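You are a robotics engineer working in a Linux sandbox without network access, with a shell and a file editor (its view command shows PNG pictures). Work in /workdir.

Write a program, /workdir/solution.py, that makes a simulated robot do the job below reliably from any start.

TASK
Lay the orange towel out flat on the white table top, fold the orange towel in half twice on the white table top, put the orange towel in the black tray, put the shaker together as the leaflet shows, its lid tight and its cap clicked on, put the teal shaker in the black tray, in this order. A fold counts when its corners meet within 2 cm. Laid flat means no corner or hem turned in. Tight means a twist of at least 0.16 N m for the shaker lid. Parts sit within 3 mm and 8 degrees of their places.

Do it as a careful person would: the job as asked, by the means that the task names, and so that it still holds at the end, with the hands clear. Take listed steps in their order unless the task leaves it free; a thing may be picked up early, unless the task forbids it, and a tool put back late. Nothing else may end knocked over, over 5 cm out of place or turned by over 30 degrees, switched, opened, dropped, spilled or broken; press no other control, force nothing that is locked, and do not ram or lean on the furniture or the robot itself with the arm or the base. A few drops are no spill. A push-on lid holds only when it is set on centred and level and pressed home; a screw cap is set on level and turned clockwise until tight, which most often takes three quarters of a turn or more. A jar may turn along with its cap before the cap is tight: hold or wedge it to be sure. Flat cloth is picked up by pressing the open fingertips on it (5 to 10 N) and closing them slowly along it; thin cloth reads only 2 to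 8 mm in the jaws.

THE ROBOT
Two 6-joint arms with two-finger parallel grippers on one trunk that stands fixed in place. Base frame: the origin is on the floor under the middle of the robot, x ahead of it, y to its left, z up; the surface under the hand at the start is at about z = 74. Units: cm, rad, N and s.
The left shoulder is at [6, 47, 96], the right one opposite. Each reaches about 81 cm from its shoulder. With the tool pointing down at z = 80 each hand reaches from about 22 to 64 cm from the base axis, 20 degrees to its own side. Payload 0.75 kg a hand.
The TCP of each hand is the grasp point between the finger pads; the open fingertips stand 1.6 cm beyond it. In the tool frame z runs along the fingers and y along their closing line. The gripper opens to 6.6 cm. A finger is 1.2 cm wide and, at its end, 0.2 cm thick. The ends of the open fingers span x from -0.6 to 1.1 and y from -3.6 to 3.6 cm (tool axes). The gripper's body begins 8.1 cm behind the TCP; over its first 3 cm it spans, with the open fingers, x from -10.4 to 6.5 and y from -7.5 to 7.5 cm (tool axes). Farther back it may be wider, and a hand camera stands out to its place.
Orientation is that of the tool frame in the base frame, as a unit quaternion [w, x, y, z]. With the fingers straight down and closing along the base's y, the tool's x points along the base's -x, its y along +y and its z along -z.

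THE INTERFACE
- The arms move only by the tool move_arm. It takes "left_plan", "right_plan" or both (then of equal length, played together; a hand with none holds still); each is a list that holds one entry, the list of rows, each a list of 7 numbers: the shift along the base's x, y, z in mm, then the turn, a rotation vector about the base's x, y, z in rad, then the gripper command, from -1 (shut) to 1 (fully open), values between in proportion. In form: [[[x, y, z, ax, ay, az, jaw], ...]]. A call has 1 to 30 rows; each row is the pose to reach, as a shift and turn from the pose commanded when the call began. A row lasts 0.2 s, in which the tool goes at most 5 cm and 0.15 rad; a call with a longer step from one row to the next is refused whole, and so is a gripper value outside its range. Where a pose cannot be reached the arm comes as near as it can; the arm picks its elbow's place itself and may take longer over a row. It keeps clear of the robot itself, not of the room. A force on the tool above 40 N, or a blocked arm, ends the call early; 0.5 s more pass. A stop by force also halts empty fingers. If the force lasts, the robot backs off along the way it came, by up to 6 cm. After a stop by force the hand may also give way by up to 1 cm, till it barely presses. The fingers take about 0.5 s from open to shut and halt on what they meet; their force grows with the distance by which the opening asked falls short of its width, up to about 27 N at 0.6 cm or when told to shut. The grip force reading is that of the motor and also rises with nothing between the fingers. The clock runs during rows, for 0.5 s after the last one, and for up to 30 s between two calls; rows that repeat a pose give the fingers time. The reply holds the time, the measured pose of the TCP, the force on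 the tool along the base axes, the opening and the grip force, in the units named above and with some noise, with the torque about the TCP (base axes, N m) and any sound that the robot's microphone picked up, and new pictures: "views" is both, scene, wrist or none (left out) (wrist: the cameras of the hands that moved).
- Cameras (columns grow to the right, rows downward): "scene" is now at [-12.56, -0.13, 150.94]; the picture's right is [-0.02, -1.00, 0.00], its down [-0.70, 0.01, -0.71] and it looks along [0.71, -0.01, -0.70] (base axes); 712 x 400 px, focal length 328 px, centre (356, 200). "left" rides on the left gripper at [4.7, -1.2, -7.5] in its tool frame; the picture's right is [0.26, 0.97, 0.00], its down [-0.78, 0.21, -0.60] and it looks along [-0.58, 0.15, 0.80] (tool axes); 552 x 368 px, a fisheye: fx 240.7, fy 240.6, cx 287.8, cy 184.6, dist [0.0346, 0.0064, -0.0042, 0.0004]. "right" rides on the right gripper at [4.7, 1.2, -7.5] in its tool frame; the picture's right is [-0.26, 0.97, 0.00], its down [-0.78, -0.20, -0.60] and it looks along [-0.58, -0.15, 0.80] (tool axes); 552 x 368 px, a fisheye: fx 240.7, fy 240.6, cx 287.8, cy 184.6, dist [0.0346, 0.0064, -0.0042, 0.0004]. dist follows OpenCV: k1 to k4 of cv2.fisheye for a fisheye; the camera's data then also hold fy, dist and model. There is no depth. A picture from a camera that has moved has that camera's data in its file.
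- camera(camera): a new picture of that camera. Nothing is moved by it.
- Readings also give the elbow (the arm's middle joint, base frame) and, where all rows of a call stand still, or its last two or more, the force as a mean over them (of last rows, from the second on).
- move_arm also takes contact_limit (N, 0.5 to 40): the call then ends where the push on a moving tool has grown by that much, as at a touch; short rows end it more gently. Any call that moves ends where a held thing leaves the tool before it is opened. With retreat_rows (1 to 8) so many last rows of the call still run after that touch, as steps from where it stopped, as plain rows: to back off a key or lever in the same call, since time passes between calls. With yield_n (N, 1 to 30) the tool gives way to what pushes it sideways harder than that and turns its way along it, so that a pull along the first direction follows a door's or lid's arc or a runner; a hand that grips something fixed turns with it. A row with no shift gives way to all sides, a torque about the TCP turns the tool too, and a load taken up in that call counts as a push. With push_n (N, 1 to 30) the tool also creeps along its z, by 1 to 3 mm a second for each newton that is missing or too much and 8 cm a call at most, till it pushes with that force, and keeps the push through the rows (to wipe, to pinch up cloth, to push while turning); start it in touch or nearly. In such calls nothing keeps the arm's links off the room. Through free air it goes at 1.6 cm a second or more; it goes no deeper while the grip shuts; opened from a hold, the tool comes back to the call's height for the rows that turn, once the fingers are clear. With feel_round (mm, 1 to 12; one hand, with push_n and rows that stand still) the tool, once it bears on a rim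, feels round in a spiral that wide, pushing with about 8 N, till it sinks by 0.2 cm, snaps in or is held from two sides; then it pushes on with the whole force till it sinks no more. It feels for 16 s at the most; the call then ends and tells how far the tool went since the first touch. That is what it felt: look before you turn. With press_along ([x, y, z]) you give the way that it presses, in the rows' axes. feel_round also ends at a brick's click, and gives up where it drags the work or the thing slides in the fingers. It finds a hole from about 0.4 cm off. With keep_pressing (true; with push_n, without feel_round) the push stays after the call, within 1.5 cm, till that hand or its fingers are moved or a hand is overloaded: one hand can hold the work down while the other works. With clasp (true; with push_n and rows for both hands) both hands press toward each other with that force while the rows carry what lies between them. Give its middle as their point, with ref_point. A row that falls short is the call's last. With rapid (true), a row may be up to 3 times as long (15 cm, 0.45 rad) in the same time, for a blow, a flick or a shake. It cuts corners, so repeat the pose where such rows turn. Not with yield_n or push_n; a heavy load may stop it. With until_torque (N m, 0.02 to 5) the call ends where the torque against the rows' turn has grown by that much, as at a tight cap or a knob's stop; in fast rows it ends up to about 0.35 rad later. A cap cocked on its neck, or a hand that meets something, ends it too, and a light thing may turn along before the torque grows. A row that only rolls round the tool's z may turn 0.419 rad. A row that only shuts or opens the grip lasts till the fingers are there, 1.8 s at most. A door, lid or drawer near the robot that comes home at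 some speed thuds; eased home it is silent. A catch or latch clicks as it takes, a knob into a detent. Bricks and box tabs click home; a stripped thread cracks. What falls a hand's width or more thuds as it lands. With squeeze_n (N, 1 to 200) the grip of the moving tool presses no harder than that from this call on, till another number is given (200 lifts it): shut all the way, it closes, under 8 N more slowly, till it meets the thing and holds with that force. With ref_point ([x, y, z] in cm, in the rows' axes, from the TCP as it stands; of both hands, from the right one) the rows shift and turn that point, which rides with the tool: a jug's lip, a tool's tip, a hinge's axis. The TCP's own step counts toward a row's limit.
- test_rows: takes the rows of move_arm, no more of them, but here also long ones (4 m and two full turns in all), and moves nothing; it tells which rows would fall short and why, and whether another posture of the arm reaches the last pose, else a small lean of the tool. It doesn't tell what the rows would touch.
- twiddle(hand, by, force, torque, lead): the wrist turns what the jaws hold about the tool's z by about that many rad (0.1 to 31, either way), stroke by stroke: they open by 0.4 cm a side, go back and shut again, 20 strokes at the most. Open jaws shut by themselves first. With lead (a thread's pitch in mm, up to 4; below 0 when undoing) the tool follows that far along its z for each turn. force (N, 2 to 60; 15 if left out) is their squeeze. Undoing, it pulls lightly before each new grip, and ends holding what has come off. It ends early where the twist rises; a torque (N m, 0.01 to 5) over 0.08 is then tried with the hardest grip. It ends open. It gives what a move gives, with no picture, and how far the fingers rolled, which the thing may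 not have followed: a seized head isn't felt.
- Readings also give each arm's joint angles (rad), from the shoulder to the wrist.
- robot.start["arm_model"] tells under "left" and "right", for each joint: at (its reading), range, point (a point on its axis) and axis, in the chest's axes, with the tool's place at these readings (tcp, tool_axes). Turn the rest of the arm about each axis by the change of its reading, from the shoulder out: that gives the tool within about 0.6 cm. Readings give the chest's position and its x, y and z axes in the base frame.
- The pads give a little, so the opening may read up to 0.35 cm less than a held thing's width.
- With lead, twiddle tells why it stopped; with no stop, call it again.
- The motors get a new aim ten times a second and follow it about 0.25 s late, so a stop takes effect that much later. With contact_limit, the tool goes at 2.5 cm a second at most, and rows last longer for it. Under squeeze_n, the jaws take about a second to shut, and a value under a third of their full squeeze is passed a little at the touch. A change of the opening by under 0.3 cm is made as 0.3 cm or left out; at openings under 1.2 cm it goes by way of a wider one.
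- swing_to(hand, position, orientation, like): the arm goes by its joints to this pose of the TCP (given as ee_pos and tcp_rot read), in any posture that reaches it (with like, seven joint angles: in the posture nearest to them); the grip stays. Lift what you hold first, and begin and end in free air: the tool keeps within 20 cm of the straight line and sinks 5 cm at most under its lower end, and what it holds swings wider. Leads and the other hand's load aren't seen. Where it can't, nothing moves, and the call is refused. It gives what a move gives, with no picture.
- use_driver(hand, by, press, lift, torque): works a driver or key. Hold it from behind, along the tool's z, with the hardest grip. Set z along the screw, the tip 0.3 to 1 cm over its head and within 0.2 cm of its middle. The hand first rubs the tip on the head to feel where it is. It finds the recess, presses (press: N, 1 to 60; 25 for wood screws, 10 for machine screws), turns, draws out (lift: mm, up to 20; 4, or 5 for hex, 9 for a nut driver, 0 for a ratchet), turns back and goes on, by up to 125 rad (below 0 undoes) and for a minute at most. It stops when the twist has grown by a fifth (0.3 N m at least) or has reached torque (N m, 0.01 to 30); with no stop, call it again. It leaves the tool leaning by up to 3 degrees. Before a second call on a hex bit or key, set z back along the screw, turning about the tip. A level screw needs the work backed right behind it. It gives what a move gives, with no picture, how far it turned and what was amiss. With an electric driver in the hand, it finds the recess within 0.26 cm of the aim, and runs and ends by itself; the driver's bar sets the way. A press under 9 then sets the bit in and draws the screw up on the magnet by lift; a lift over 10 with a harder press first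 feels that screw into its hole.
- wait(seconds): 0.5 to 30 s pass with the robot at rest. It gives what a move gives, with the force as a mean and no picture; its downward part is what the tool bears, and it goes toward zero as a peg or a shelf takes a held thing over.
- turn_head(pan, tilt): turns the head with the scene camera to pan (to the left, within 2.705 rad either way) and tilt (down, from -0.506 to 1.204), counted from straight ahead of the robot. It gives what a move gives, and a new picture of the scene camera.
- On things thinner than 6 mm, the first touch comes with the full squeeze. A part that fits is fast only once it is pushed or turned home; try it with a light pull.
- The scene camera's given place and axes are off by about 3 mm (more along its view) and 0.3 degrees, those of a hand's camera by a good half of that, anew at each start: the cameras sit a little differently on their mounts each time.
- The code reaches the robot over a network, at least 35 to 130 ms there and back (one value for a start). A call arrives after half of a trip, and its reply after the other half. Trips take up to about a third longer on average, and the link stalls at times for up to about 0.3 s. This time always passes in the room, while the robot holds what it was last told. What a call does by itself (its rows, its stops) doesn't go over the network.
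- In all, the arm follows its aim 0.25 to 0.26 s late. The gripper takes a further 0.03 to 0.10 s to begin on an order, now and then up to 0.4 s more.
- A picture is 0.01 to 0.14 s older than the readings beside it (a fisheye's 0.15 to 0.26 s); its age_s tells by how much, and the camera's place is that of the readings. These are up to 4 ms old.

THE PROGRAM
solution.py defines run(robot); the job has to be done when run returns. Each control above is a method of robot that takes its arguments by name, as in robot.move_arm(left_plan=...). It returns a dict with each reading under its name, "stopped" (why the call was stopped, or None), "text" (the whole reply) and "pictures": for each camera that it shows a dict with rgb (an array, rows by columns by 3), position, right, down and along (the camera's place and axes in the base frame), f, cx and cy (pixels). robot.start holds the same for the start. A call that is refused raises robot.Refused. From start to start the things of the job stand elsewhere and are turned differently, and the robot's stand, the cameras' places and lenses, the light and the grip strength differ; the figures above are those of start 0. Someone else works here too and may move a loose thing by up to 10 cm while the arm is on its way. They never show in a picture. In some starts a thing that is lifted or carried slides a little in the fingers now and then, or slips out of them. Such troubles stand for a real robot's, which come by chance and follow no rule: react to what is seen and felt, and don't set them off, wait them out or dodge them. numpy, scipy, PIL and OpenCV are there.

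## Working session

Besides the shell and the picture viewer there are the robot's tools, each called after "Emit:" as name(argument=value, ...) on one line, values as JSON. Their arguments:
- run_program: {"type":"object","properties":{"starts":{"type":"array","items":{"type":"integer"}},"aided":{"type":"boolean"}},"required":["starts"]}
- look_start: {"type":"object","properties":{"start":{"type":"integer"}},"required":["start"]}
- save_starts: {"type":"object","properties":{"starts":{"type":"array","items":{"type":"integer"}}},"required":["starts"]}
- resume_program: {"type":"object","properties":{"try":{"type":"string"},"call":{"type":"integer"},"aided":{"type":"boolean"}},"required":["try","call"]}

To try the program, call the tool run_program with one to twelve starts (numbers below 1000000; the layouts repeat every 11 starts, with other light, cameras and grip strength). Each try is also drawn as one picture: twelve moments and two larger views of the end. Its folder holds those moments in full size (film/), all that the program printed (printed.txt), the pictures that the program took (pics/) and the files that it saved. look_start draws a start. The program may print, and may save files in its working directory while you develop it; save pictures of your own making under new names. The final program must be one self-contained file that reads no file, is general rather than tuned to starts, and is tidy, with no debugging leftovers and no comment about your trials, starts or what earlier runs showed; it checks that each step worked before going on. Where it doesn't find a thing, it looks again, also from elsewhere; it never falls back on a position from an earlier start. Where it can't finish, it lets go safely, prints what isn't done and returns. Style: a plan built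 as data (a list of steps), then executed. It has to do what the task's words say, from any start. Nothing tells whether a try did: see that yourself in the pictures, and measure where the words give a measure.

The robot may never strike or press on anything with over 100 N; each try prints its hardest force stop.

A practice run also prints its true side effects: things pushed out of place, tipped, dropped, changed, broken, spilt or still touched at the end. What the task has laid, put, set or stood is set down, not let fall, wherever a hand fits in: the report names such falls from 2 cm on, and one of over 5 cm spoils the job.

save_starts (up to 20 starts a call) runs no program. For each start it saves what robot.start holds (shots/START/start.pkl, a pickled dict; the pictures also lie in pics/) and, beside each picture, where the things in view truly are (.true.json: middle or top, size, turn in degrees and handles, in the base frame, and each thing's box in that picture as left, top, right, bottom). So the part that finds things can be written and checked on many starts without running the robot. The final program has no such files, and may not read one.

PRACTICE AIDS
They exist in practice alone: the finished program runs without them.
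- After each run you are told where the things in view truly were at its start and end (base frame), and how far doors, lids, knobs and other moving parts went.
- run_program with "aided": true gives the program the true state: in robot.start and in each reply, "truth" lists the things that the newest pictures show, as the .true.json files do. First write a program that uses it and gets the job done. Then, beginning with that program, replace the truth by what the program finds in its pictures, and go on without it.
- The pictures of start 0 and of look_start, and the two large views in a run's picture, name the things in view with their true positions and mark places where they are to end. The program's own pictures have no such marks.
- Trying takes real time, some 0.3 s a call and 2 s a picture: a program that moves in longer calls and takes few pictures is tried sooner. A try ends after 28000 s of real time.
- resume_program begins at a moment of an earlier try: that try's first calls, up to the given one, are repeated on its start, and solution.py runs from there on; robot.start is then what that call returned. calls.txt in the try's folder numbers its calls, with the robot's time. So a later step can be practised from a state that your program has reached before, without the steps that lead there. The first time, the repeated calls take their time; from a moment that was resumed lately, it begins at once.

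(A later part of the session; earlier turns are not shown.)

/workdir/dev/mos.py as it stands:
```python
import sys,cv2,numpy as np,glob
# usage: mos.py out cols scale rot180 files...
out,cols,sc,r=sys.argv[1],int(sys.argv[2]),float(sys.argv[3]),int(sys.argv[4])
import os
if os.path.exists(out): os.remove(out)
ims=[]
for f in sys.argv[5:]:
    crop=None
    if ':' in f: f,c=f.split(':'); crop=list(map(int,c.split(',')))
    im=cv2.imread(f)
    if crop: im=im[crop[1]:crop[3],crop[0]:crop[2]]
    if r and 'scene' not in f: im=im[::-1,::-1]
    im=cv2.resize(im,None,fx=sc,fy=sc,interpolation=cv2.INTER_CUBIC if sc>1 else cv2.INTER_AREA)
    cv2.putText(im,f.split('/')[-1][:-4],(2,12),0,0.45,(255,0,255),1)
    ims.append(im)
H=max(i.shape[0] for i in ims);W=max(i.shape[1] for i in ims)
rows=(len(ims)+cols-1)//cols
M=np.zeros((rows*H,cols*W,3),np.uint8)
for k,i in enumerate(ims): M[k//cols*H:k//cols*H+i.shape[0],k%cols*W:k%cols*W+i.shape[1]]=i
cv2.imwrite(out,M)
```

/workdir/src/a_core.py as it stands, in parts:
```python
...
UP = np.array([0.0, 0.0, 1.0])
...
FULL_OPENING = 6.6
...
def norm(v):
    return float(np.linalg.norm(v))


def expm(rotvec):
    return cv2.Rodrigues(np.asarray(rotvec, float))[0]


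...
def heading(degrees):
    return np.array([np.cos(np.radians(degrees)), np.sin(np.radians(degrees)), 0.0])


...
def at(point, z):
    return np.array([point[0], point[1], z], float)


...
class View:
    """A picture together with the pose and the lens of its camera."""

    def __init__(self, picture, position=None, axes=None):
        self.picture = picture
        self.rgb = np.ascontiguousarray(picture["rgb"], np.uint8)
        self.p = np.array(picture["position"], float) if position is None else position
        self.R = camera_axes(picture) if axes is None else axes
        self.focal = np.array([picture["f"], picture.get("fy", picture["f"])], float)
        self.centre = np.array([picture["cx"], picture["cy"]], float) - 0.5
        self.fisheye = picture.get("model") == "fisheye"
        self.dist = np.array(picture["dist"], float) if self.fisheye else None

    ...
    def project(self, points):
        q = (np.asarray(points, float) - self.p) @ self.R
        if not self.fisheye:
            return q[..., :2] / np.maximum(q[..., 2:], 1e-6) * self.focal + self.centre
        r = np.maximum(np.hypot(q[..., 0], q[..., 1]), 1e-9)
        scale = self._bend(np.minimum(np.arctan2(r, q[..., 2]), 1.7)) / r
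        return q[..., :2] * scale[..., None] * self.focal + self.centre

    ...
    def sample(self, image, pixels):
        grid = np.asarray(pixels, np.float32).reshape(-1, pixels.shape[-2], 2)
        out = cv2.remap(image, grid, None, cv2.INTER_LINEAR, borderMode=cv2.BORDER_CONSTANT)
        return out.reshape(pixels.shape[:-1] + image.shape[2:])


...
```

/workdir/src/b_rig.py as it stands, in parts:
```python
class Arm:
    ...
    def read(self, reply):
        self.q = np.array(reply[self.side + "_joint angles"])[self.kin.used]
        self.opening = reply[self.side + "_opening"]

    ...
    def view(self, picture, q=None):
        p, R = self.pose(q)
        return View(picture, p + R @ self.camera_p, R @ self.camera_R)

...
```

View /workdir/start0/pics/000_scene.png

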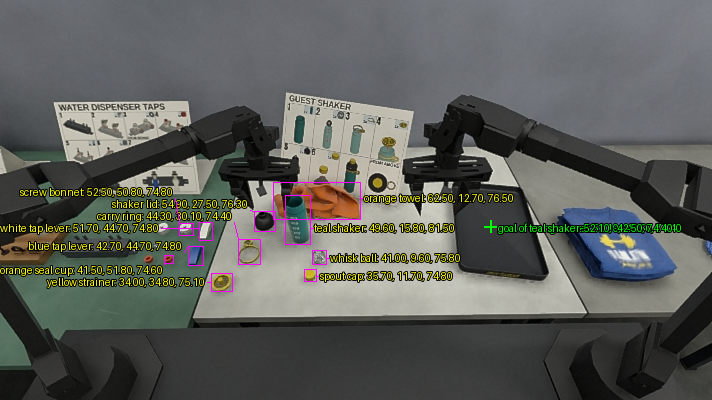

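```bash
cd /workdir && python3 dev/mos.py tmp/m.png 2 1.3 1 runs/012_start4/v/001_free_scene.png runs/012_start4/v/002_l.png runs/012_start4/v/005_drag_scene.png runs/012_start4/v/006_l.png; cat runs/012_start4/printed.txt | tail -30; for i in 0 1 2 3 4 5 6 7 8 9 10; do python3 -c "
import json
T=json.load(open('shots/$i/pics/000_scene.true.json'))['things']
print($i, end=' ')
for t in T:
    if t['name'] in ('black tray','teal shaker','whisk ball','yellow strainer','carry ring','shaker lid','spout cap'): print(t['name'].split()[-1], (t.get('centre') or t.get('top'))[:2], t['yaw'], end=' | ')
    if t['name']=='orange towel': print(t['own_corners'], end='\n    ')
print()
"; done
```

```text
free [[46.3, -9.5, 78.6], [45.0, -19.0, 106.4], [43.7, -14.5, 131.3], [53.8, -8.4, 90.1]] 0.1 131.3 open 6.58 0.48
shaken [[45.6, -9.5, 77.5], [44.3, -18.1, 105.3], [44.0, -13.8, 130.6], [53.6, -8.6, 88.9]] 0.1 130.6 open 6.58 0.48
drag [[41.7, 8.8, 74.3], [31.3, -17.8, 74.4], [41.9, -35.8, 88.2], [48.9, -8.7, 74.3]] 0.37 88.2 open 6.58 0.48
42.98907923698425
0 [[65.9, 21.6, 74.3], [59.9, 7.1, 74.3], [56.5, -2.1, 74.3], [67.2, 23.5, 74.3]]
    tray [52.1, -42.5] -99.0 | shaker [49.6, 15.8] -106.0 | ball [41.0, 9.6] -88.0 | strainer [34.0, 34.8] -79.0 | ring [44.3, 30.1] 16.0 | lid [54.9, 27.5] 87.0 | cap [35.7, 11.7] 89.0 | 
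1 [[65.6, 22.9, 74.3], [59.7, 7.6, 74.3], [52.9, -2.4, 74.3], [67.5, 23.6, 78.5]]
    tray [50.9, -41.2] -83.0 | shaker [37.6, 13.9] -70.0 | ball [44.9, 15.8] -97.0 | strainer [29.0, 27.5] -95.0 | ring [44.7, 30.0] 34.0 | lid [55.2, 30.7] 71.0 | cap [53.3, 20.9] 96.0 | tray [50.9, -41.2] -83.0 | 
2 [[65.9, 21.6, 74.3], [59.9, 7.1, 74.3], [56.5, -2.1, 74.3], [67.8, 22.6, 75.3]]
    tray [56.2, -45.7] -88.0 | shaker [47.0, 10.4] -54.0 | ball [38.8, 8.2] -98.0 | strainer [35.0, 29.1] -82.0 | ring [47.4, 30.8] 14.0 | lid [60.6, 28.3] 106.0 | cap [44.4, 18.6] 104.0 | 
3 [[65.8, 21.8, 74.3], [59.8, 7.1, 74.3], [56.1, -2.1, 74.3], [67.3, 22.3, 74.4]]
    tray [50.7, -39.1] -77.0 | shaker [51.6, 17.8] -91.0 | ball [35.8, 14.2] -89.0 | strainer [30.7, 30.5] -76.0 | ring [43.5, 31.6] 0.0 | lid [60.8, 25.7] 56.0 | cap [48.4, 24.9] 82.0 | 
4 [[65.9, 21.6, 74.3], [59.9, 7.1, 74.3], [56.4, -2.1, 74.3], [67.5, 23.1, 74.3]]
    tray [50.0, -40.0] -104.0 | shaker [51.1, 17.7] -92.0 | ball [33.6, 19.8] -63.0 | strainer [31.3, 27.2] -84.0 | ring [44.0, 32.9] 14.0 | lid [56.1, 28.0] 105.0 | cap [41.4, 14.7] 89.0 | 
5 [[65.9, 21.6, 74.3], [59.9, 7.1, 74.3], [56.5, -2.1, 74.3], [67.2, 23.3, 74.3]]
    tray [53.4, -43.9] -83.0 | shaker [46.9, 9.5] -69.0 | ball [31.6, 16.2] -83.0 | strainer [30.2, 26.7] -68.0 | ring [50.7, 18.9] -14.0 | lid [55.1, 28.3] 77.0 | cap [41.3, 24.6] 93.0 | tray [53.4, -43.9] -83.0 | 
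6 [[65.9, 21.6, 74.3], [59.9, 7.1, 74.3], [56.5, -2.1, 74.3], [67.2, 23.5, 74.3]]
    tray [59.6, -39.9] -86.0 | shaker [50.9, 14.9] -68.0 | ball [34.8, 9.5] -126.0 | strainer [40.7, 34.2] -69.0 | ring [51.5, 25.1] -1.0 | lid [63.5, 32.0] 53.0 | cap [42.3, 23.1] 67.0 | 
7 [[65.9, 21.6, 74.3], [59.9, 7.1, 74.3], [56.5, -2.1, 74.3], [67.2, 23.5, 74.3]]
    tray [46.1, -43.7] -97.0 | shaker [37.5, 13.1] -81.0 | ball [29.5, 18.0] -103.0 | strainer [36.9, 27.5] -66.0 | ring [50.6, 32.4] -37.0 | lid [65.0, 31.1] 123.0 | cap [53.6, 18.7] 100.0 | 
8 [[65.9, 21.6, 74.3], [59.9, 7.1, 74.3], [56.4, -2.1, 74.3], [67.7, 22.7, 74.3]]
    tray [46.0, -38.6] -83.0 | shaker [50.2, 12.2] -94.0 | ball [33.1, 11.9] -61.0 | strainer [34.8, 28.4] -75.0 | ring [45.8, 30.5] -28.0 | lid [57.3, 29.5] 76.0 | cap [46.1, 18.9] 68.0 | 
9 [[65.9, 21.6, 74.3], [59.9, 7.1, 74.3], [56.4, -2.1, 74.3], [68.5, 22.0, 78.6]]
    tray [47.0, -41.1] -92.0 | shaker [50.3, 18.1] -95.0 | ball [38.1, 11.6] -92.0 | strainer [30.5, 17.2] -126.0 | ring [45.1, 33.6] 1.0 | lid [59.2, 30.8] 54.0 | cap [39.6, 22.5] 93.0 | tray [47.0, -41.1] -92.0 | 
10 [[65.9, 21.6, 74.3], [59.9, 7.1, 74.3], [56.5, -2.1, 74.3], [67.2, 23.5, 74.3]]
    tray [49.9, -41.2] -97.0 | shaker [44.3, 12.9] -69.0 | ball [36.9, 22.1] -103.0 | strainer [44.3, 30.7] -95.0 | ring [53.5, 25.0] -10.0 | lid [65.9, 32.3] 58.0 | cap [32.7, 11.9] 91.0 | tray [49.9, -41.2] -97.0 | 
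```

View /workdir/tmp/m.png

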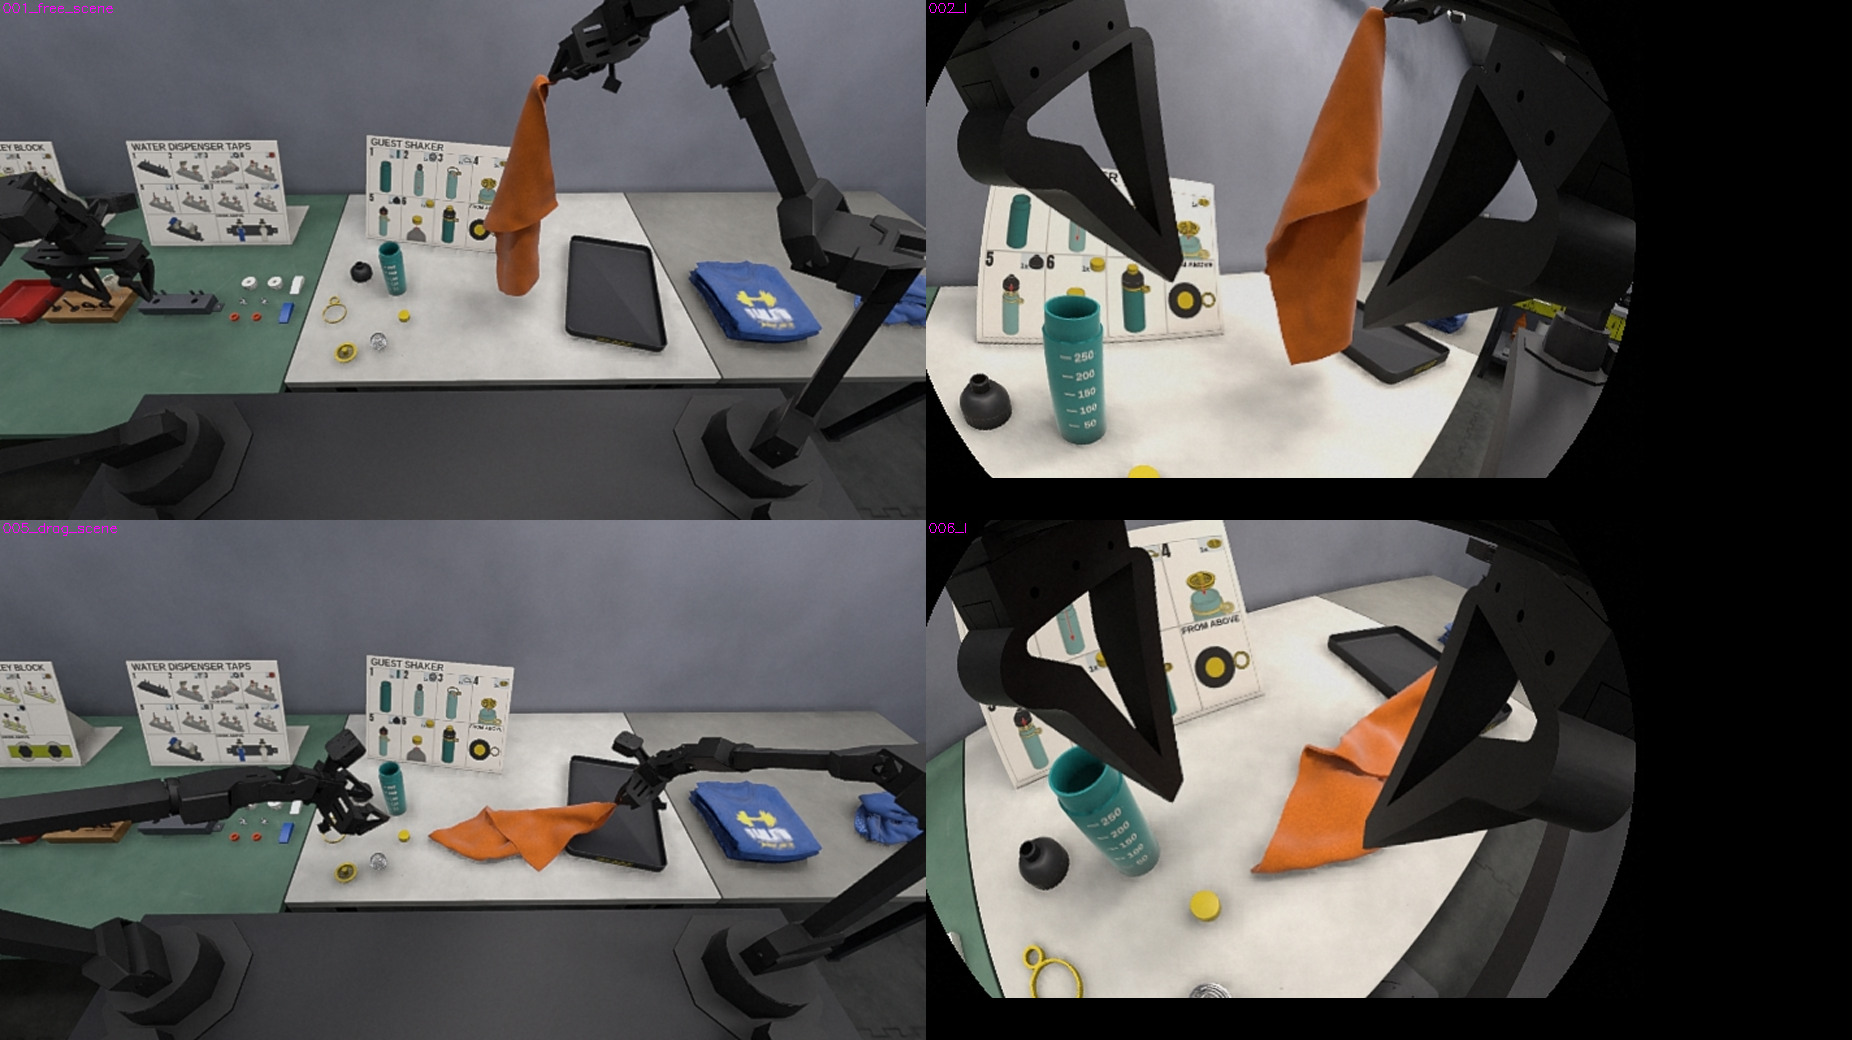

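```bash
cd /workdir && ls runs/007_start4/v | grep png | tr '\n' ' '; V=runs/007_start4/v; python3 dev/mos.py tmp/m.png 3 1.15 1 $V/009*.png $V/012*.png $V/015*.png $V/010*.png $V/013*.png $V/016*.png $V/020*.png $V/022*.png $V/023*.png
```

```text
001_shut.png 002_open.png 003_shut.png 004_open.png 005_shut.png 006_open.png 007_scene.png 008_strainer.png 009_strainer.png 010_strainer.png 011_ring.png 012_ring.png 013_ring.png 014_lid.png 015_lid.png 016_lid.png 017_cap.png 018_cap.png 019_ball.png 020_ball.png 021_shaker.png 022_shaker.png 023_shaker.png 
```

View /workdir/tmp/m.png

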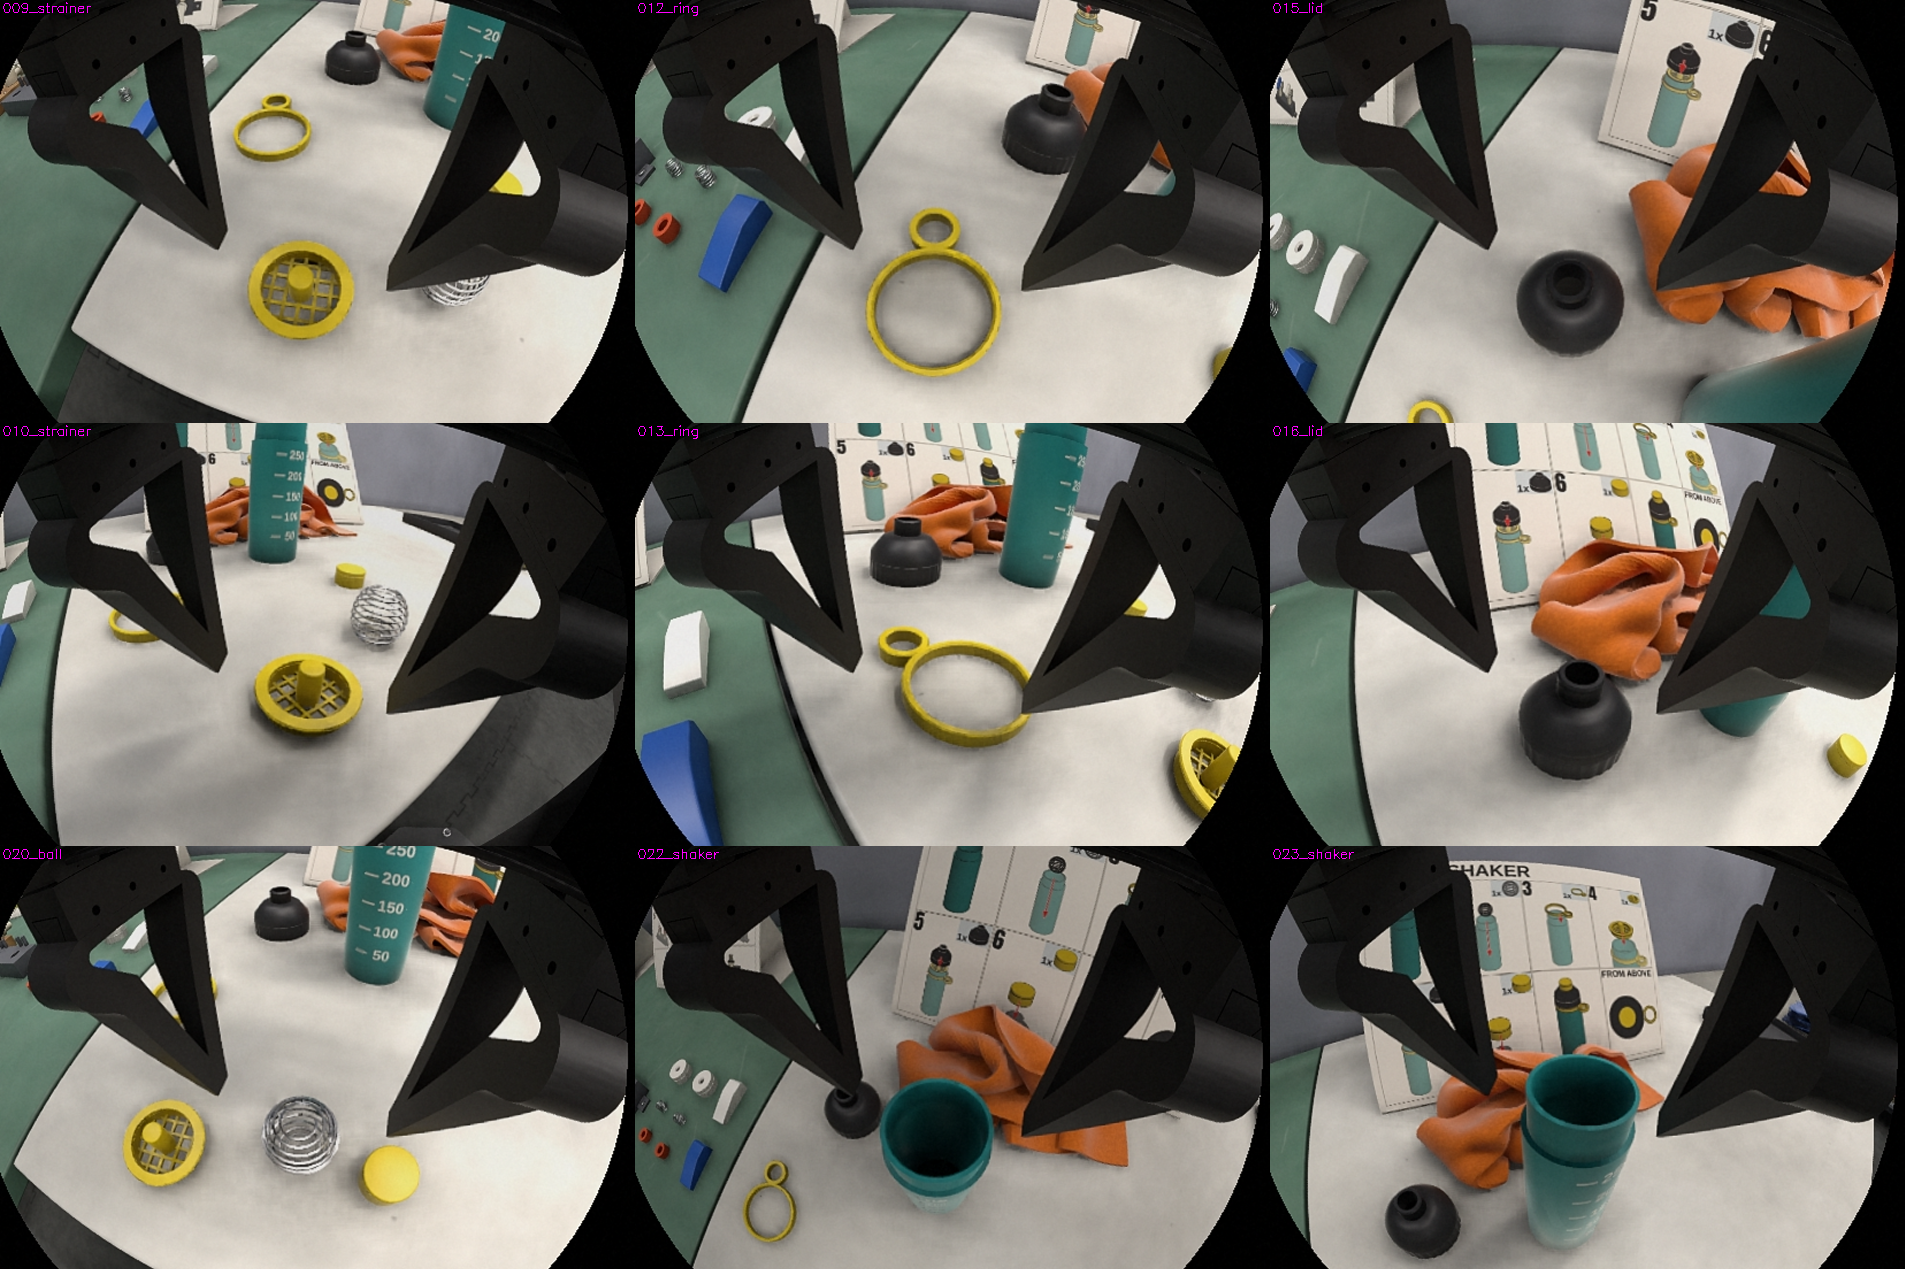

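```bash
cd /workdir && cat > dev/lib.py <<'E'
import glob,pickle,json,time,numpy as np
np.set_printoptions(precision=2, suppress=True, linewidth=170)
exec(''.join(open(f).read() for f in sorted(glob.glob('/workdir/src/*.py'))))
def load(f):
    d=pickle.load(open(f,'rb')); v=View(d['picture'],d['p'],d['R']); v.extra=d; return v
def shot(n,cam='scene'):
    s=pickle.load(open(f'/workdir/shots/{n}/start.pkl','rb')); v=View(s['pictures'][cam])
    T={t['name']:t for t in json.load(open(f'/workdir/shots/{n}/pics/000_{cam}.true.json'))['things']}
    return v,T
def save(name,im): cv2.imwrite('/workdir/tmp/'+name,im[:,:,::-1] if im.ndim==3 else im)
def mosaic(ims,cols):
    H=max(i.shape[0] for i in ims);W=max(i.shape[1] for i in ims); rows=(len(ims)+cols-1)//cols
    M=np.zeros((rows*H,cols*W,3),np.uint8)
    for k,i in enumerate(ims): M[k//cols*H:k//cols*H+i.shape[0],k%cols*W:k%cols*W+i.shape[1]]=i if i.ndim==3 else i[...,None]
    return M
E
cat > tmp/a.py <<'E'
exec(open('/workdir/dev/lib.py').read())
for n in range(20):
    v,T=shot(n)
    g=np.stack(np.meshgrid(np.arange(28,68,1.),np.arange(-22,36,1.),74.),-1).reshape(1,-1,3)
    s=v.sample(v.rgb,v.project(g))[0].astype(float); l=s.sum(1); w=np.median(s[l>np.percentile(l,50)],0)
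    out=f'{n} w{w.astype(int)}'
    for name,dz in (('spout cap',.8),('teal shaker',5),('shaker lid',0),('whisk ball',0),('orange towel',1)):
        c=np.array(T[name]['centre'])+[0,0,dz]
        if name=='orange towel': c=np.array([59,0,74.5])
        px=v.project(c).round().astype(int); col=np.median(v.rgb[px[1]-1:px[1]+2,px[0]-1:px[0]+2].reshape(-1,3),0)/w
        out+=f' {name.split()[-1]}{col}'
    px=v.project(np.array([32,55,74.])).round().astype(int); out+=f' green{v.rgb[px[1],px[0]]/w}'
    px=v.project(np.array(T['black tray']['top'])).round().astype(int); out+=f' tray{v.rgb[px[1],px[0]]/w}'
    print(out)
E
python3 tmp/a.py
```

```text
0 w[185 184 173] cap[1.1  0.98 0.17] shaker[0.1  0.35 0.36] lid[0.1  0.1  0.11] ball[0.73 0.74 0.76] towel[1.03 0.57 0.29] green[0.44 0.58 0.52] tray[0.3  0.31 0.34]Traceback (most recent call last):
  File "/workdir/tmp/a.py", line 13, in <module>
    px=v.project(np.array(T['black tray']['top'])).round().astype(int); out+=f' tray{v.rgb[px[1],px[0]]/w}'
                          ~~~~~~~~~~~~~~~^^^^^^^
KeyError: 'top'
```

```bash
cd /workdir && sed -i "s/T\['black tray'\]\['top'\]/T['black tray'].get('top') or T['black tray']['centre']/" tmp/a.py && python3 tmp/a.py; python3 -c "
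import json
for t in json.load(open('shots/1/pics/000_scene.true.json'))['things']:
    if 'tray' in t['name']: print(t)"
```

```text
0 w[185 184 173] cap[1.1  0.98 0.17] shaker[0.1  0.35 0.36] lid[0.1  0.1  0.11] ball[0.73 0.74 0.76] towel[1.03 0.57 0.29] green[0.44 0.58 0.52] tray[0.3  0.31 0.34]
1 w[227 221 206] cap[1.03 0.94 0.26] shaker[0.   0.11 0.11] lid[0.14 0.13 0.13] ball[0.16 0.45 0.46] towel[1.01 0.57 0.3 ] green[0.49 0.62 0.56] tray[0.39 0.39 0.41]
2 w[207 195 177] cap[0.92 0.83 0.21] shaker[0.19 0.5  0.5 ] lid[0.34 0.34 0.36] ball[0.68 0.68 0.69] towel[1.02 0.56 0.28] green[0.46 0.6  0.54] tray[0.29 0.3  0.33]
3 w[162 166 165] cap[0.96 0.88 0.31] shaker[0.   0.19 0.21] lid[0.06 0.06 0.07] ball[0.76 0.77 0.79] towel[0.95 0.49 0.25] green[0.46 0.6  0.56] tray[0.29 0.31 0.34]
4 w[211 207 203] cap[1.04 0.97 0.27] shaker[0.19 0.51 0.52] lid[0.28 0.29 0.3 ] ball[0.66 0.67 0.68] towel[1.01 0.57 0.31] green[0.45 0.58 0.53] tray[0.34 0.35 0.37]
5 w[203 210 207] cap[1.   0.89 0.2 ] shaker[0.18 0.47 0.49] lid[0.35 0.36 0.38] ball[0.74 0.74 0.76] towel[1.05 0.59 0.31] green[0.47 0.6  0.57] tray[0.34 0.36 0.39]
6 w[200 198 182] cap[0.95 0.86 0.2 ] shaker[0.   0.13 0.14] lid[0.1 0.1 0.1] ball[0.89 0.88 0.91] towel[1.   0.54 0.26] green[0.4  0.52 0.47] tray[0.34 0.34 0.36]
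7 w[182 180 169] cap[0.99 0.89 0.26] shaker[0.02 0.11 0.11] lid[0.09 0.09 0.08] ball[0.73 0.75 0.76] towel[1.02 0.56 0.27] green[0.39 0.51 0.46] tray[0.32 0.34 0.36]
8 w[237 225 204] cap[0.93 0.85 0.2 ] shaker[0.   0.15 0.15] lid[0.13 0.12 0.12] ball[0.68 0.68 0.69] towel[1.   0.56 0.28] green[0.43 0.56 0.5 ] tray[0.32 0.32 0.34]
9 w[198 226 234] cap[0.96 0.86 0.21] shaker[0.16 0.42 0.45] lid[0.19 0.2  0.21] ball[0.69 0.71 0.73] towel[1.02 0.57 0.3 ] green[0.45 0.6  0.55] tray[0.35 0.37 0.4 ]
10 w[214 210 194] cap[1.07 0.95 0.19] shaker[0.06 0.29 0.29] lid[0.12 0.12 0.12] ball[0.58 0.59 0.61] towel[1.02 0.56 0.29] green[0.43 0.57 0.52] tray[0.36 0.36 0.38]
11 w[181 195 201] cap[0.95 0.87 0.28] shaker[0.25 0.36 0.39] lid[0.08 0.08 0.09] ball[0.83 0.85 0.87] towel[1.03 0.55 0.29] green[0.53 0.69 0.63] tray[0.28 0.29 0.33]
12 w[190 186 179] cap[0.96 0.87 0.15] shaker[0.08 0.37 0.37] lid[0.28 0.29 0.3 ] ball[0.14 0.39 0.4 ] towel[1.02 0.56 0.28] green[0.41 0.54 0.49] tray[0.31 0.32 0.35]
13 w[199 202 191] cap[0.98 0.88 0.24] shaker[0.03 0.28 0.29] lid[0.21 0.2  0.21] ball[0.69 0.69 0.71] towel[1.02 0.55 0.29] green[0.47 0.6  0.55] tray[0.32 0.33 0.36]
14 w[181 183 170] cap[0.88 0.79 0.14] shaker[0.25 0.46 0.47] lid[0.18 0.19 0.19] ball[0.66 0.66 0.68] towel[1.   0.54 0.27] green[0.43 0.56 0.51] tray[0.3  0.31 0.34]
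15 w[199 191 180] cap[1.06 0.95 0.18] shaker[0.18 0.51 0.52] lid[0.33 0.34 0.35] ball[0.67 0.68 0.69] towel[1.04 0.58 0.29] green[0.44 0.57 0.52] tray[0.3  0.32 0.35]
16 w[189 195 191] cap[1.01 0.9  0.18] shaker[0.1 0.1 0.1] lid[0.16 0.16 0.18] ball[0.8  0.81 0.82] towel[1.05 0.57 0.3 ] green[0.48 0.63 0.57] tray[0.35 0.37 0.4 ]
17 w[195 190 174] cap[1.03 0.94 0.25] shaker[0.   0.14 0.14] lid[0.1  0.09 0.1 ] ball[0.93 0.94 0.97] towel[1.   0.54 0.26] green[0.45 0.58 0.52] tray[0.31 0.32 0.34]
18 w[187 185 179] cap[1.02 0.9  0.18] shaker[0.   0.12 0.13] lid[0.18 0.18 0.19] ball[0.75 0.75 0.77] towel[1.02 0.55 0.28] green[0.44 0.57 0.5 ] tray[0.31 0.32 0.35]
19 w[169 181 186] cap[0.96 0.86 0.2 ] shaker[0.25 0.49 0.5 ] lid[0.29 0.3  0.31] ball[0.8  0.82 0.84] towel[1.   0.54 0.28] green[0.51 0.66 0.6 ] tray[0.31 0.33 0.37]
{'name': 'black tray', 'top': [50.9, -41.2, 74.4], 'size': [22.4, 34.4], 'yaw': -83.0}
{'name': 'black tray', 'centre': [50.9, -41.2, 75.4], 'size': [23.0, 35.0, 2.8], 'yaw': -83.0, 'tilt': 0, 'foot_top_z': [74.0, 76.8], 'box': [406, 121, 507, 208]}
```

```bash
cd /workdir && cat > src/c_see.py <<'E'


# ---------------------------------------------------------------- seeing

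WHITE, GREY, WIRE, BLACK, YELLOW, ORANGE, TEAL, HIDDEN = range(8)


def disc(radius):
    return cv2.getStructuringElement(cv2.MORPH_ELLIPSE, (2 * int(round(radius)) + 1,) * 2)


def colours(view):
    """A label for each pixel, judged against the white of the table."""
    rgb = cv2.GaussianBlur(view.rgb.astype(np.float32), (0, 0), 0.6)
    light = rgb.mean(2)
    plain = np.ptp(rgb, axis=2) <= 0.3 * rgb.max(2)
    bright = plain & (light >= 0.75 * np.percentile(light[plain], 98))
    r, g, b = np.moveaxis(rgb / np.median(rgb[bright], axis=0), 2, 0)
    top, low = np.maximum(np.maximum(r, g), b), np.minimum(np.minimum(r, g), b)
    labels = np.where((low > 0.62) & (top - low < 0.2 * top), WHITE, GREY).astype(np.uint8)
    thin = cv2.morphologyEx(low, cv2.MORPH_BLACKHAT, disc(7)) > 0.13
    wire = cv2.morphologyEx((thin & (top - low < 0.12)).astype(np.uint8), cv2.MORPH_CLOSE, disc(3))
    labels[wire > 0] = WIRE
    dark = (top < 0.5) & (top - low < 0.11)
    labels[cv2.morphologyEx(dark.astype(np.uint8), cv2.MORPH_OPEN, disc(3)) > 0] = BLACK
    warm = (r - b > 0.33 * r) & (r - b > 0.1) & (r > 0.9 * g)
    labels[warm] = np.where(g - b > 0.64 * (r - b), YELLOW, ORANGE)[warm]
    labels[(g - r > 0.32 * g) & (g - r > 0.045) & (abs(b - g) < 0.2 * g)] = TEAL
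    if view.fisheye:
        rows, columns = np.indices(labels.shape)
        labels[np.hypot(columns - view.centre[0], rows - view.centre[1]) > 1.08 * view.focal[0]] = HIDDEN
    return labels


def paint(image, outlines, value=1):
    """Fill the solid that runs through these projected cross-sections."""
    fixed = np.round(np.clip(outlines, -3000, 3000) * 16).astype(np.int32)
    for a, b in zip(fixed, fixed[1:]):
        cv2.fillConvexPoly(image, cv2.convexHull(np.vstack([a, b])), value, cv2.LINE_8, 4)
    return image


def finger_sections(opening):
    """Cross-sections that enclose each finger, in the tool frame."""
    shape = ((1.85, 0.45, 0.55), (0.0, 0.95, 1.3), (-2.0, 1.5, 2.6), (-4.0, 2.2, 5.0), (-6.0, 2.6, 6.0))
    return [np.array([[(x, side * (opening / 2 + y), z) for x in (-half, 0, half) for y in (-0.25, depth)]
                      for z, half, depth in shape]) for side in (-1, 1)]


def labelled(view):
    """The colour labels of a view, with the hand's own fingers marked as hiding things."""
    if view.labels is None:
        view.labels = colours(view)
        if view.hand is not None:
            p, R, opening = view.hand
            for sections in finger_sections(opening):
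                paint(view.labels, view.project(p + sections @ R.T), HIDDEN)
    return view.labels


class Part:
    """A part of the shaker: a solid of revolution, given by (radius, height) from its foot."""

    CIRCLE = np.array([heading(a) for a in range(0, 360, 9)])

    def __init__(self, name, colour, profile, hole=0.0):
        self.name, self.colour, self.hole = name, colour, hole
        self.profile = np.array(profile, float)
        self.radius, self.height = self.profile.max(0)

    def outlines(self, view, foot, axes, profile):
        circles = profile[:, :1, None] * self.CIRCLE + profile[:, 1:, None] * UP
        return view.project(foot + circles @ axes.T)

    def mask(self, view, foot, axes, corner, size, zoom, grow=0.0):
        def in_crop(profile):
            return (self.outlines(view, foot, axes, profile) - corner + 0.5) * zoom - 0.5

        middle = np.array([0.0, self.height / 2])
        profile = self.profile + grow * np.sign(self.profile - middle) * [1, 0.7]
        image = paint(np.zeros((size[1] * zoom, size[0] * zoom), np.uint8), in_crop(profile))
        if self.hole and not grow:
            ends = in_crop(np.array([(self.hole, 0.0), (self.hole, self.height)]))
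            image[paint(0 * image, ends[[0, 0]]) & paint(0 * image, ends[[1, 1]]) > 0] = 0
        return image

    def evidence(self, view):
        """+1 where the part's colour is seen, -1 where it surely is not, 0 where it may be hidden."""
        vote = np.zeros(8, np.float32)
        vote[[WHITE, GREY, WIRE, ORANGE]] = -1
        vote[self.colour] = 1
        return vote[labelled(view)]

    def crop(self, view, foot, axes, margin):
        outline = self.outlines(view, foot, axes, self.profile).reshape(-1, 2)
        pad = 2 + margin * view.focal[0] / norm(foot + self.height * axes[:, 2] - view.p)
        corner = np.clip(outline.min(0) - pad, 0, view.rgb.shape[1::-1]).astype(int)
        size = np.clip(outline.max(0) + pad, 0, view.rgb.shape[1::-1]).astype(int) - corner
        if size.min() < 3:
            return None
        return corner, size, self.evidence(view)[corner[1]:corner[1] + size[1], corner[0]:corner[0] + size[0]]

    def fit(self, view, foot, axes=np.eye(3), free=np.eye(6)[:2], reach=1.0, fine=0.02):
        """Shift and tilt the part along the `free` twists until its outline covers its colour."""
        crop = self.crop(view, foot, axes, reach + 0.3)
        if crop is None:
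            return foot, axes
        corner, size, evidence = crop
        zoom = int(np.clip(260 // size.max(), 2, 6))
        evidence = cv2.resize(evidence, None, fx=zoom, fy=zoom)

        def pose(x):
            twist = x @ free
            return foot + twist[:3], expm(twist[3:]) @ axes

        def cover(x):
            return cv2.sumElems(evidence * self.mask(view, *pose(x), corner, size, zoom))[0]

        x, step = np.zeros(len(free)), reach / 2
        best = cover(x)
        ways = [s * w for w in np.eye(len(free)) for s in (1, -1)]
        while step > fine:
            trials = [x + step * way for way in ways if abs(x + step * way).max() <= reach]
            covers = [cover(trial) for trial in trials]
            if max(covers) > best:
                x, best = trials[int(np.argmax(covers))], max(covers)
            else:
                step /= 2
        return pose(x)

    def match(self, view, foot, axes=np.eye(3)):
        """How well the part explains the picture there (1 at best), and how much of it is in sight."""
        crop = self.crop(view, foot, axes, 1.2)
        if crop is None:
            return 0.0, 0.0
        corner, size, evidence = crop
        evidence = cv2.resize(evidence, None, fx=2, fy=2, interpolation=cv2.INTER_NEAREST)
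        inside = self.mask(view, foot, axes, corner, size, 2) > 0
        around = (self.mask(view, foot, axes, corner, size, 2, grow=0.9) > 0) & ~inside
        hits, misses = (evidence[inside] > 0).sum(), (evidence[inside] < 0).sum()
        whole = cv2.contourArea(cv2.convexHull(
            self.outlines(view, foot, axes, self.profile).reshape(-1, 2).astype(np.float32)))
        shown = cv2.contourArea(cv2.convexHull(np.argwhere(inside))) / 4 / whole if inside.any() else 0.0
        return (hits / max(hits + misses + (evidence[around] > 0).sum(), 1),
                min(shown, 1.0) * (hits + misses) / max(inside.sum(), 1))


BOTTLE = Part("bottle", TEAL, [(2.6, 0), (2.85, 0.4), (2.85, 6), (2.85, 12.7), (2.55, 12.8), (2.55, 15)])
BALL = Part("ball", WIRE, [(0.8, 0), (1.6, 0.8), (1.9, 1.8), (1.6, 2.8), (0.8, 3.6)])
RING = Part("ring", YELLOW, [(2.95, 0), (2.95, 0.8)], hole=2.6)
STRAINER = Part("strainer", YELLOW, [(2.2, 0), (2.2, 0.8), (2.55, 0.8), (2.55, 1.0), (0.55, 1.0), (0.55, 2.2)])
LID = Part("lid", BLACK, [(3.0, 0), (3.0, 2.0), (2.6, 2.8), (1.9, 3.4), (1.15, 3.7), (1.15, 4.7)])
CAP = Part("cap", YELLOW, [(1.45, 0), (1.45, 1.6)])
PARTS = (BOTTLE, BALL, RING, STRAINER, LID, CAP)
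E
python3 - <<'E'
import re
s=open('/workdir/src/a_core.py').read()
s=s.replace('''    def __init__(self, picture, position=None, axes=None):
        self.picture = picture
''','''    def __init__(self, picture, position=None, axes=None, hand=None):
        self.picture, self.hand, self.labels = picture, hand, None
''')
open('/workdir/src/a_core.py','w').write(s)
s=open('/workdir/src/b_rig.py').read()
s=s.replace('''        return View(picture, p + R @ self.camera_p, R @ self.camera_R)''','''        opening = self.opening if q is None else FULL_OPENING
        return View(picture, p + R @ self.camera_p, R @ self.camera_R, (p, R, opening))''')
open('/workdir/src/b_rig.py','w').write(s)
E
cat >> dev/lib.py <<'E'
PAL=np.array([(255,255,255),(150,150,150),(255,0,255),(0,0,0),(255,230,0),(255,110,0),(0,160,160),(0,0,200)],np.uint8)
def draw(im,v,part,foot,axes=np.eye(3),col=(255,0,0),z=1):
    m=part.mask(v,foot,axes,np.zeros(2,int),np.array(v.rgb.shape[1::-1]),z)
    cs,_=cv2.findContours(m,cv2.RETR_LIST,cv2.CHAIN_APPROX_NONE); cv2.drawContours(im,cs,-1,col,1); return im
NAMES={'teal shaker':BOTTLE,'whisk ball':BALL,'carry ring':RING,'yellow strainer':STRAINER,'shaker lid':LID,'spout cap':CAP}
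def true_foot(t):
    c=at(t['centre'],t['foot_top_z'][0])
    return c-1.2*heading(t['yaw']) if t['name']=='carry ring' else c
E
cat > tmp/a.py <<'E'
exec(open('/workdir/dev/lib.py').read())
ims=[]
for k in ('009','013','016','020','022'):
    v=load(glob.glob(f'/workdir/runs/007_start4/v/{k}*.pkl')[0]); v.hand=(*v.extra['tcp'],6.6)
    t=time.time(); l=labelled(v); print(time.time()-t)
    ims.append(((PAL[l]*.6+v.rgb*.4).astype(np.uint8))[::-1,::-1])
v,T=shot(2); l=labelled(v); ims.append(cv2.resize(PAL[l][130:314,200:476],None,fx=2,fy=2,interpolation=0))
save('m.png',mosaic(ims,3))
E
python3 tmp/a.py
```

```text
0.08394908905029297
0.058381080627441406
0.057950496673583984
0.05506563186645508
0.06062173843383789
```

View /workdir/tmp/m.png

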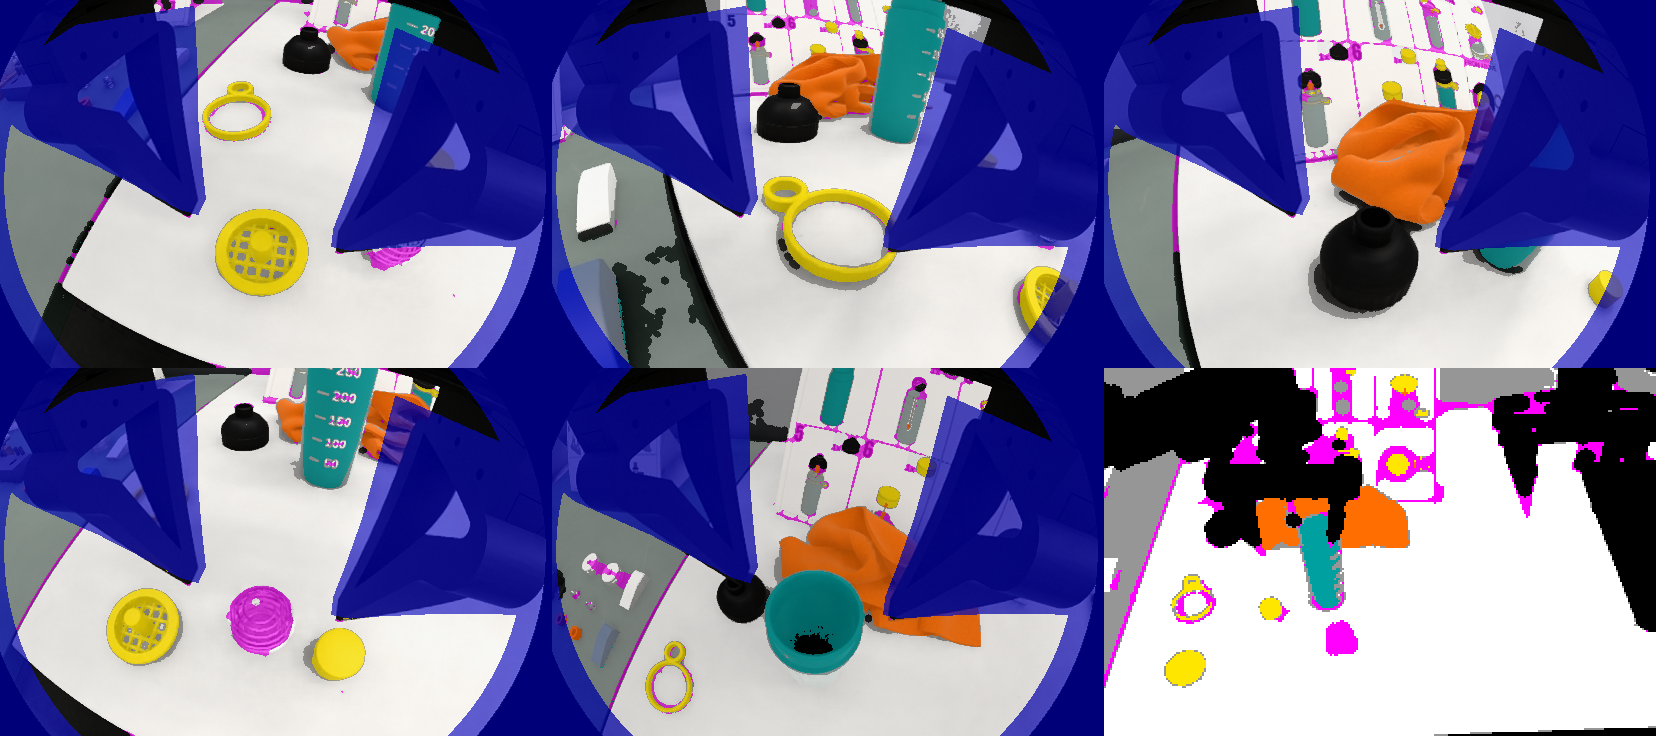

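```bash
cd /workdir && cat > tmp/a.py <<'E'
exec(open('/workdir/dev/lib.py').read())
ims=[]
sets={'yellow strainer':('009','010','020'),'carry ring':('012','013'),'shaker lid':('015','016','013','020'),'spout cap':('020','010'),'whisk ball':('020','010'),'teal shaker':('022','023','010')}
T={}
for f in glob.glob('/workdir/runs/007_start4/v/*.pkl'):
    d=pickle.load(open(f,'rb'))
    if 'truth' in d: T[d['truth']['name']]=d['truth']
for name,ks in sets.items():
  for k in ks:
    v=load(glob.glob(f'/workdir/runs/007_start4/v/{k}*.pkl')[0]); v.hand=(*v.extra['tcp'],6.6)
    part=NAMES[name]; f0=true_foot(T[name]); t=time.time()
    f,_=part.fit(v,f0); dt=time.time()-t
    f3,_=part.fit(v,f,free=np.eye(6)[:3]); print(name,k,f-f0,f3-f0,np.array(part.match(v,f)),'%.2f'%dt)
    z=4; im=cv2.resize(v.rgb,None,fx=z,fy=z,interpolation=cv2.INTER_CUBIC); im=(255*(im/255.)**.6).astype(np.uint8); draw(im,v,part,f,z=z)
    o=part.outlines(v,f,np.eye(3),part.profile).reshape(-1,2); c=(o.min(0)+o.max(0))/2*z; h=np.ptp(o,axis=0).max()*z*.6
    M=np.array([[-190/h,0,190+c[0]*190/h],[0,-190/h,190+c[1]*190/h]]); ims.append(cv2.warpAffine(im,M,(380,380)))
save('m.png',mosaic(ims,4))
E
python3 tmp/a.py
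```

```text
yellow strainer 009 [-0.16  0.16  0.  ] [-0.16  0.16  0.06] [0.87 1.  ] 0.07
yellow strainer 010 [-0.16  0.19  0.  ] [-0.16  0.19  0.  ] [0.94 0.98] 0.05
yellow strainer 020 [-0.19  0.06  0.  ] [-0.19  0.06  0.  ] [0.9 1. ] 0.05
carry ring 012 [-0.19  0.19  0.  ] [-0.22  0.16  0.28] [0.72 1.  ] 0.05
carry ring 013 [-0.09 -0.03  0.  ] [-0.09 -0.03  0.  ] [0.73 0.91] 0.05
shaker lid 015 [-0.09  0.31  0.  ] [-0.03  0.34 -0.44] [0.94 1.  ] 0.05
shaker lid 016 [-0.19  0.31  0.  ] [-0.16  0.25 -0.09] [0.9 1. ] 0.05
shaker lid 013 [ 0.03 -0.06  0.  ] [ 0.66 -0.41 -0.34] [0.91 1.  ] 0.05
shaker lid 020 [-0.19  0.31  0.  ] [ 0.44  0.53 -0.41] [0.92 1.  ] 0.05
spout cap 020 [-0.12  0.22  0.  ] [-0.03  0.12 -0.38] [0.93 1.  ] 0.05
spout cap 010 [-1.  0.  0.] [-1.  0.  0.] [0. 0.] 0.04
whisk ball 020 [-0.16  0.22  0.  ] [-0.16  0.22  0.  ] [0.91 1.  ] 0.05
whisk ball 010 [-0.38  0.53  0.  ] [-0.5   0.72  0.16] [0.87 1.  ] 0.05
teal shaker 022 [-0.12  0.09  0.  ] [-0.09  0.09 -0.09] [0.9  0.93] 0.06
teal shaker 023 [ 0.19 -0.16  0.  ] [ 1.   -0.84 -0.72] [0.74 1.  ] 0.05
teal shaker 010 [ 0.62 -0.25  0.  ] [ 0.62 -0.25 -0.12] [0.85 0.98] 0.05
```

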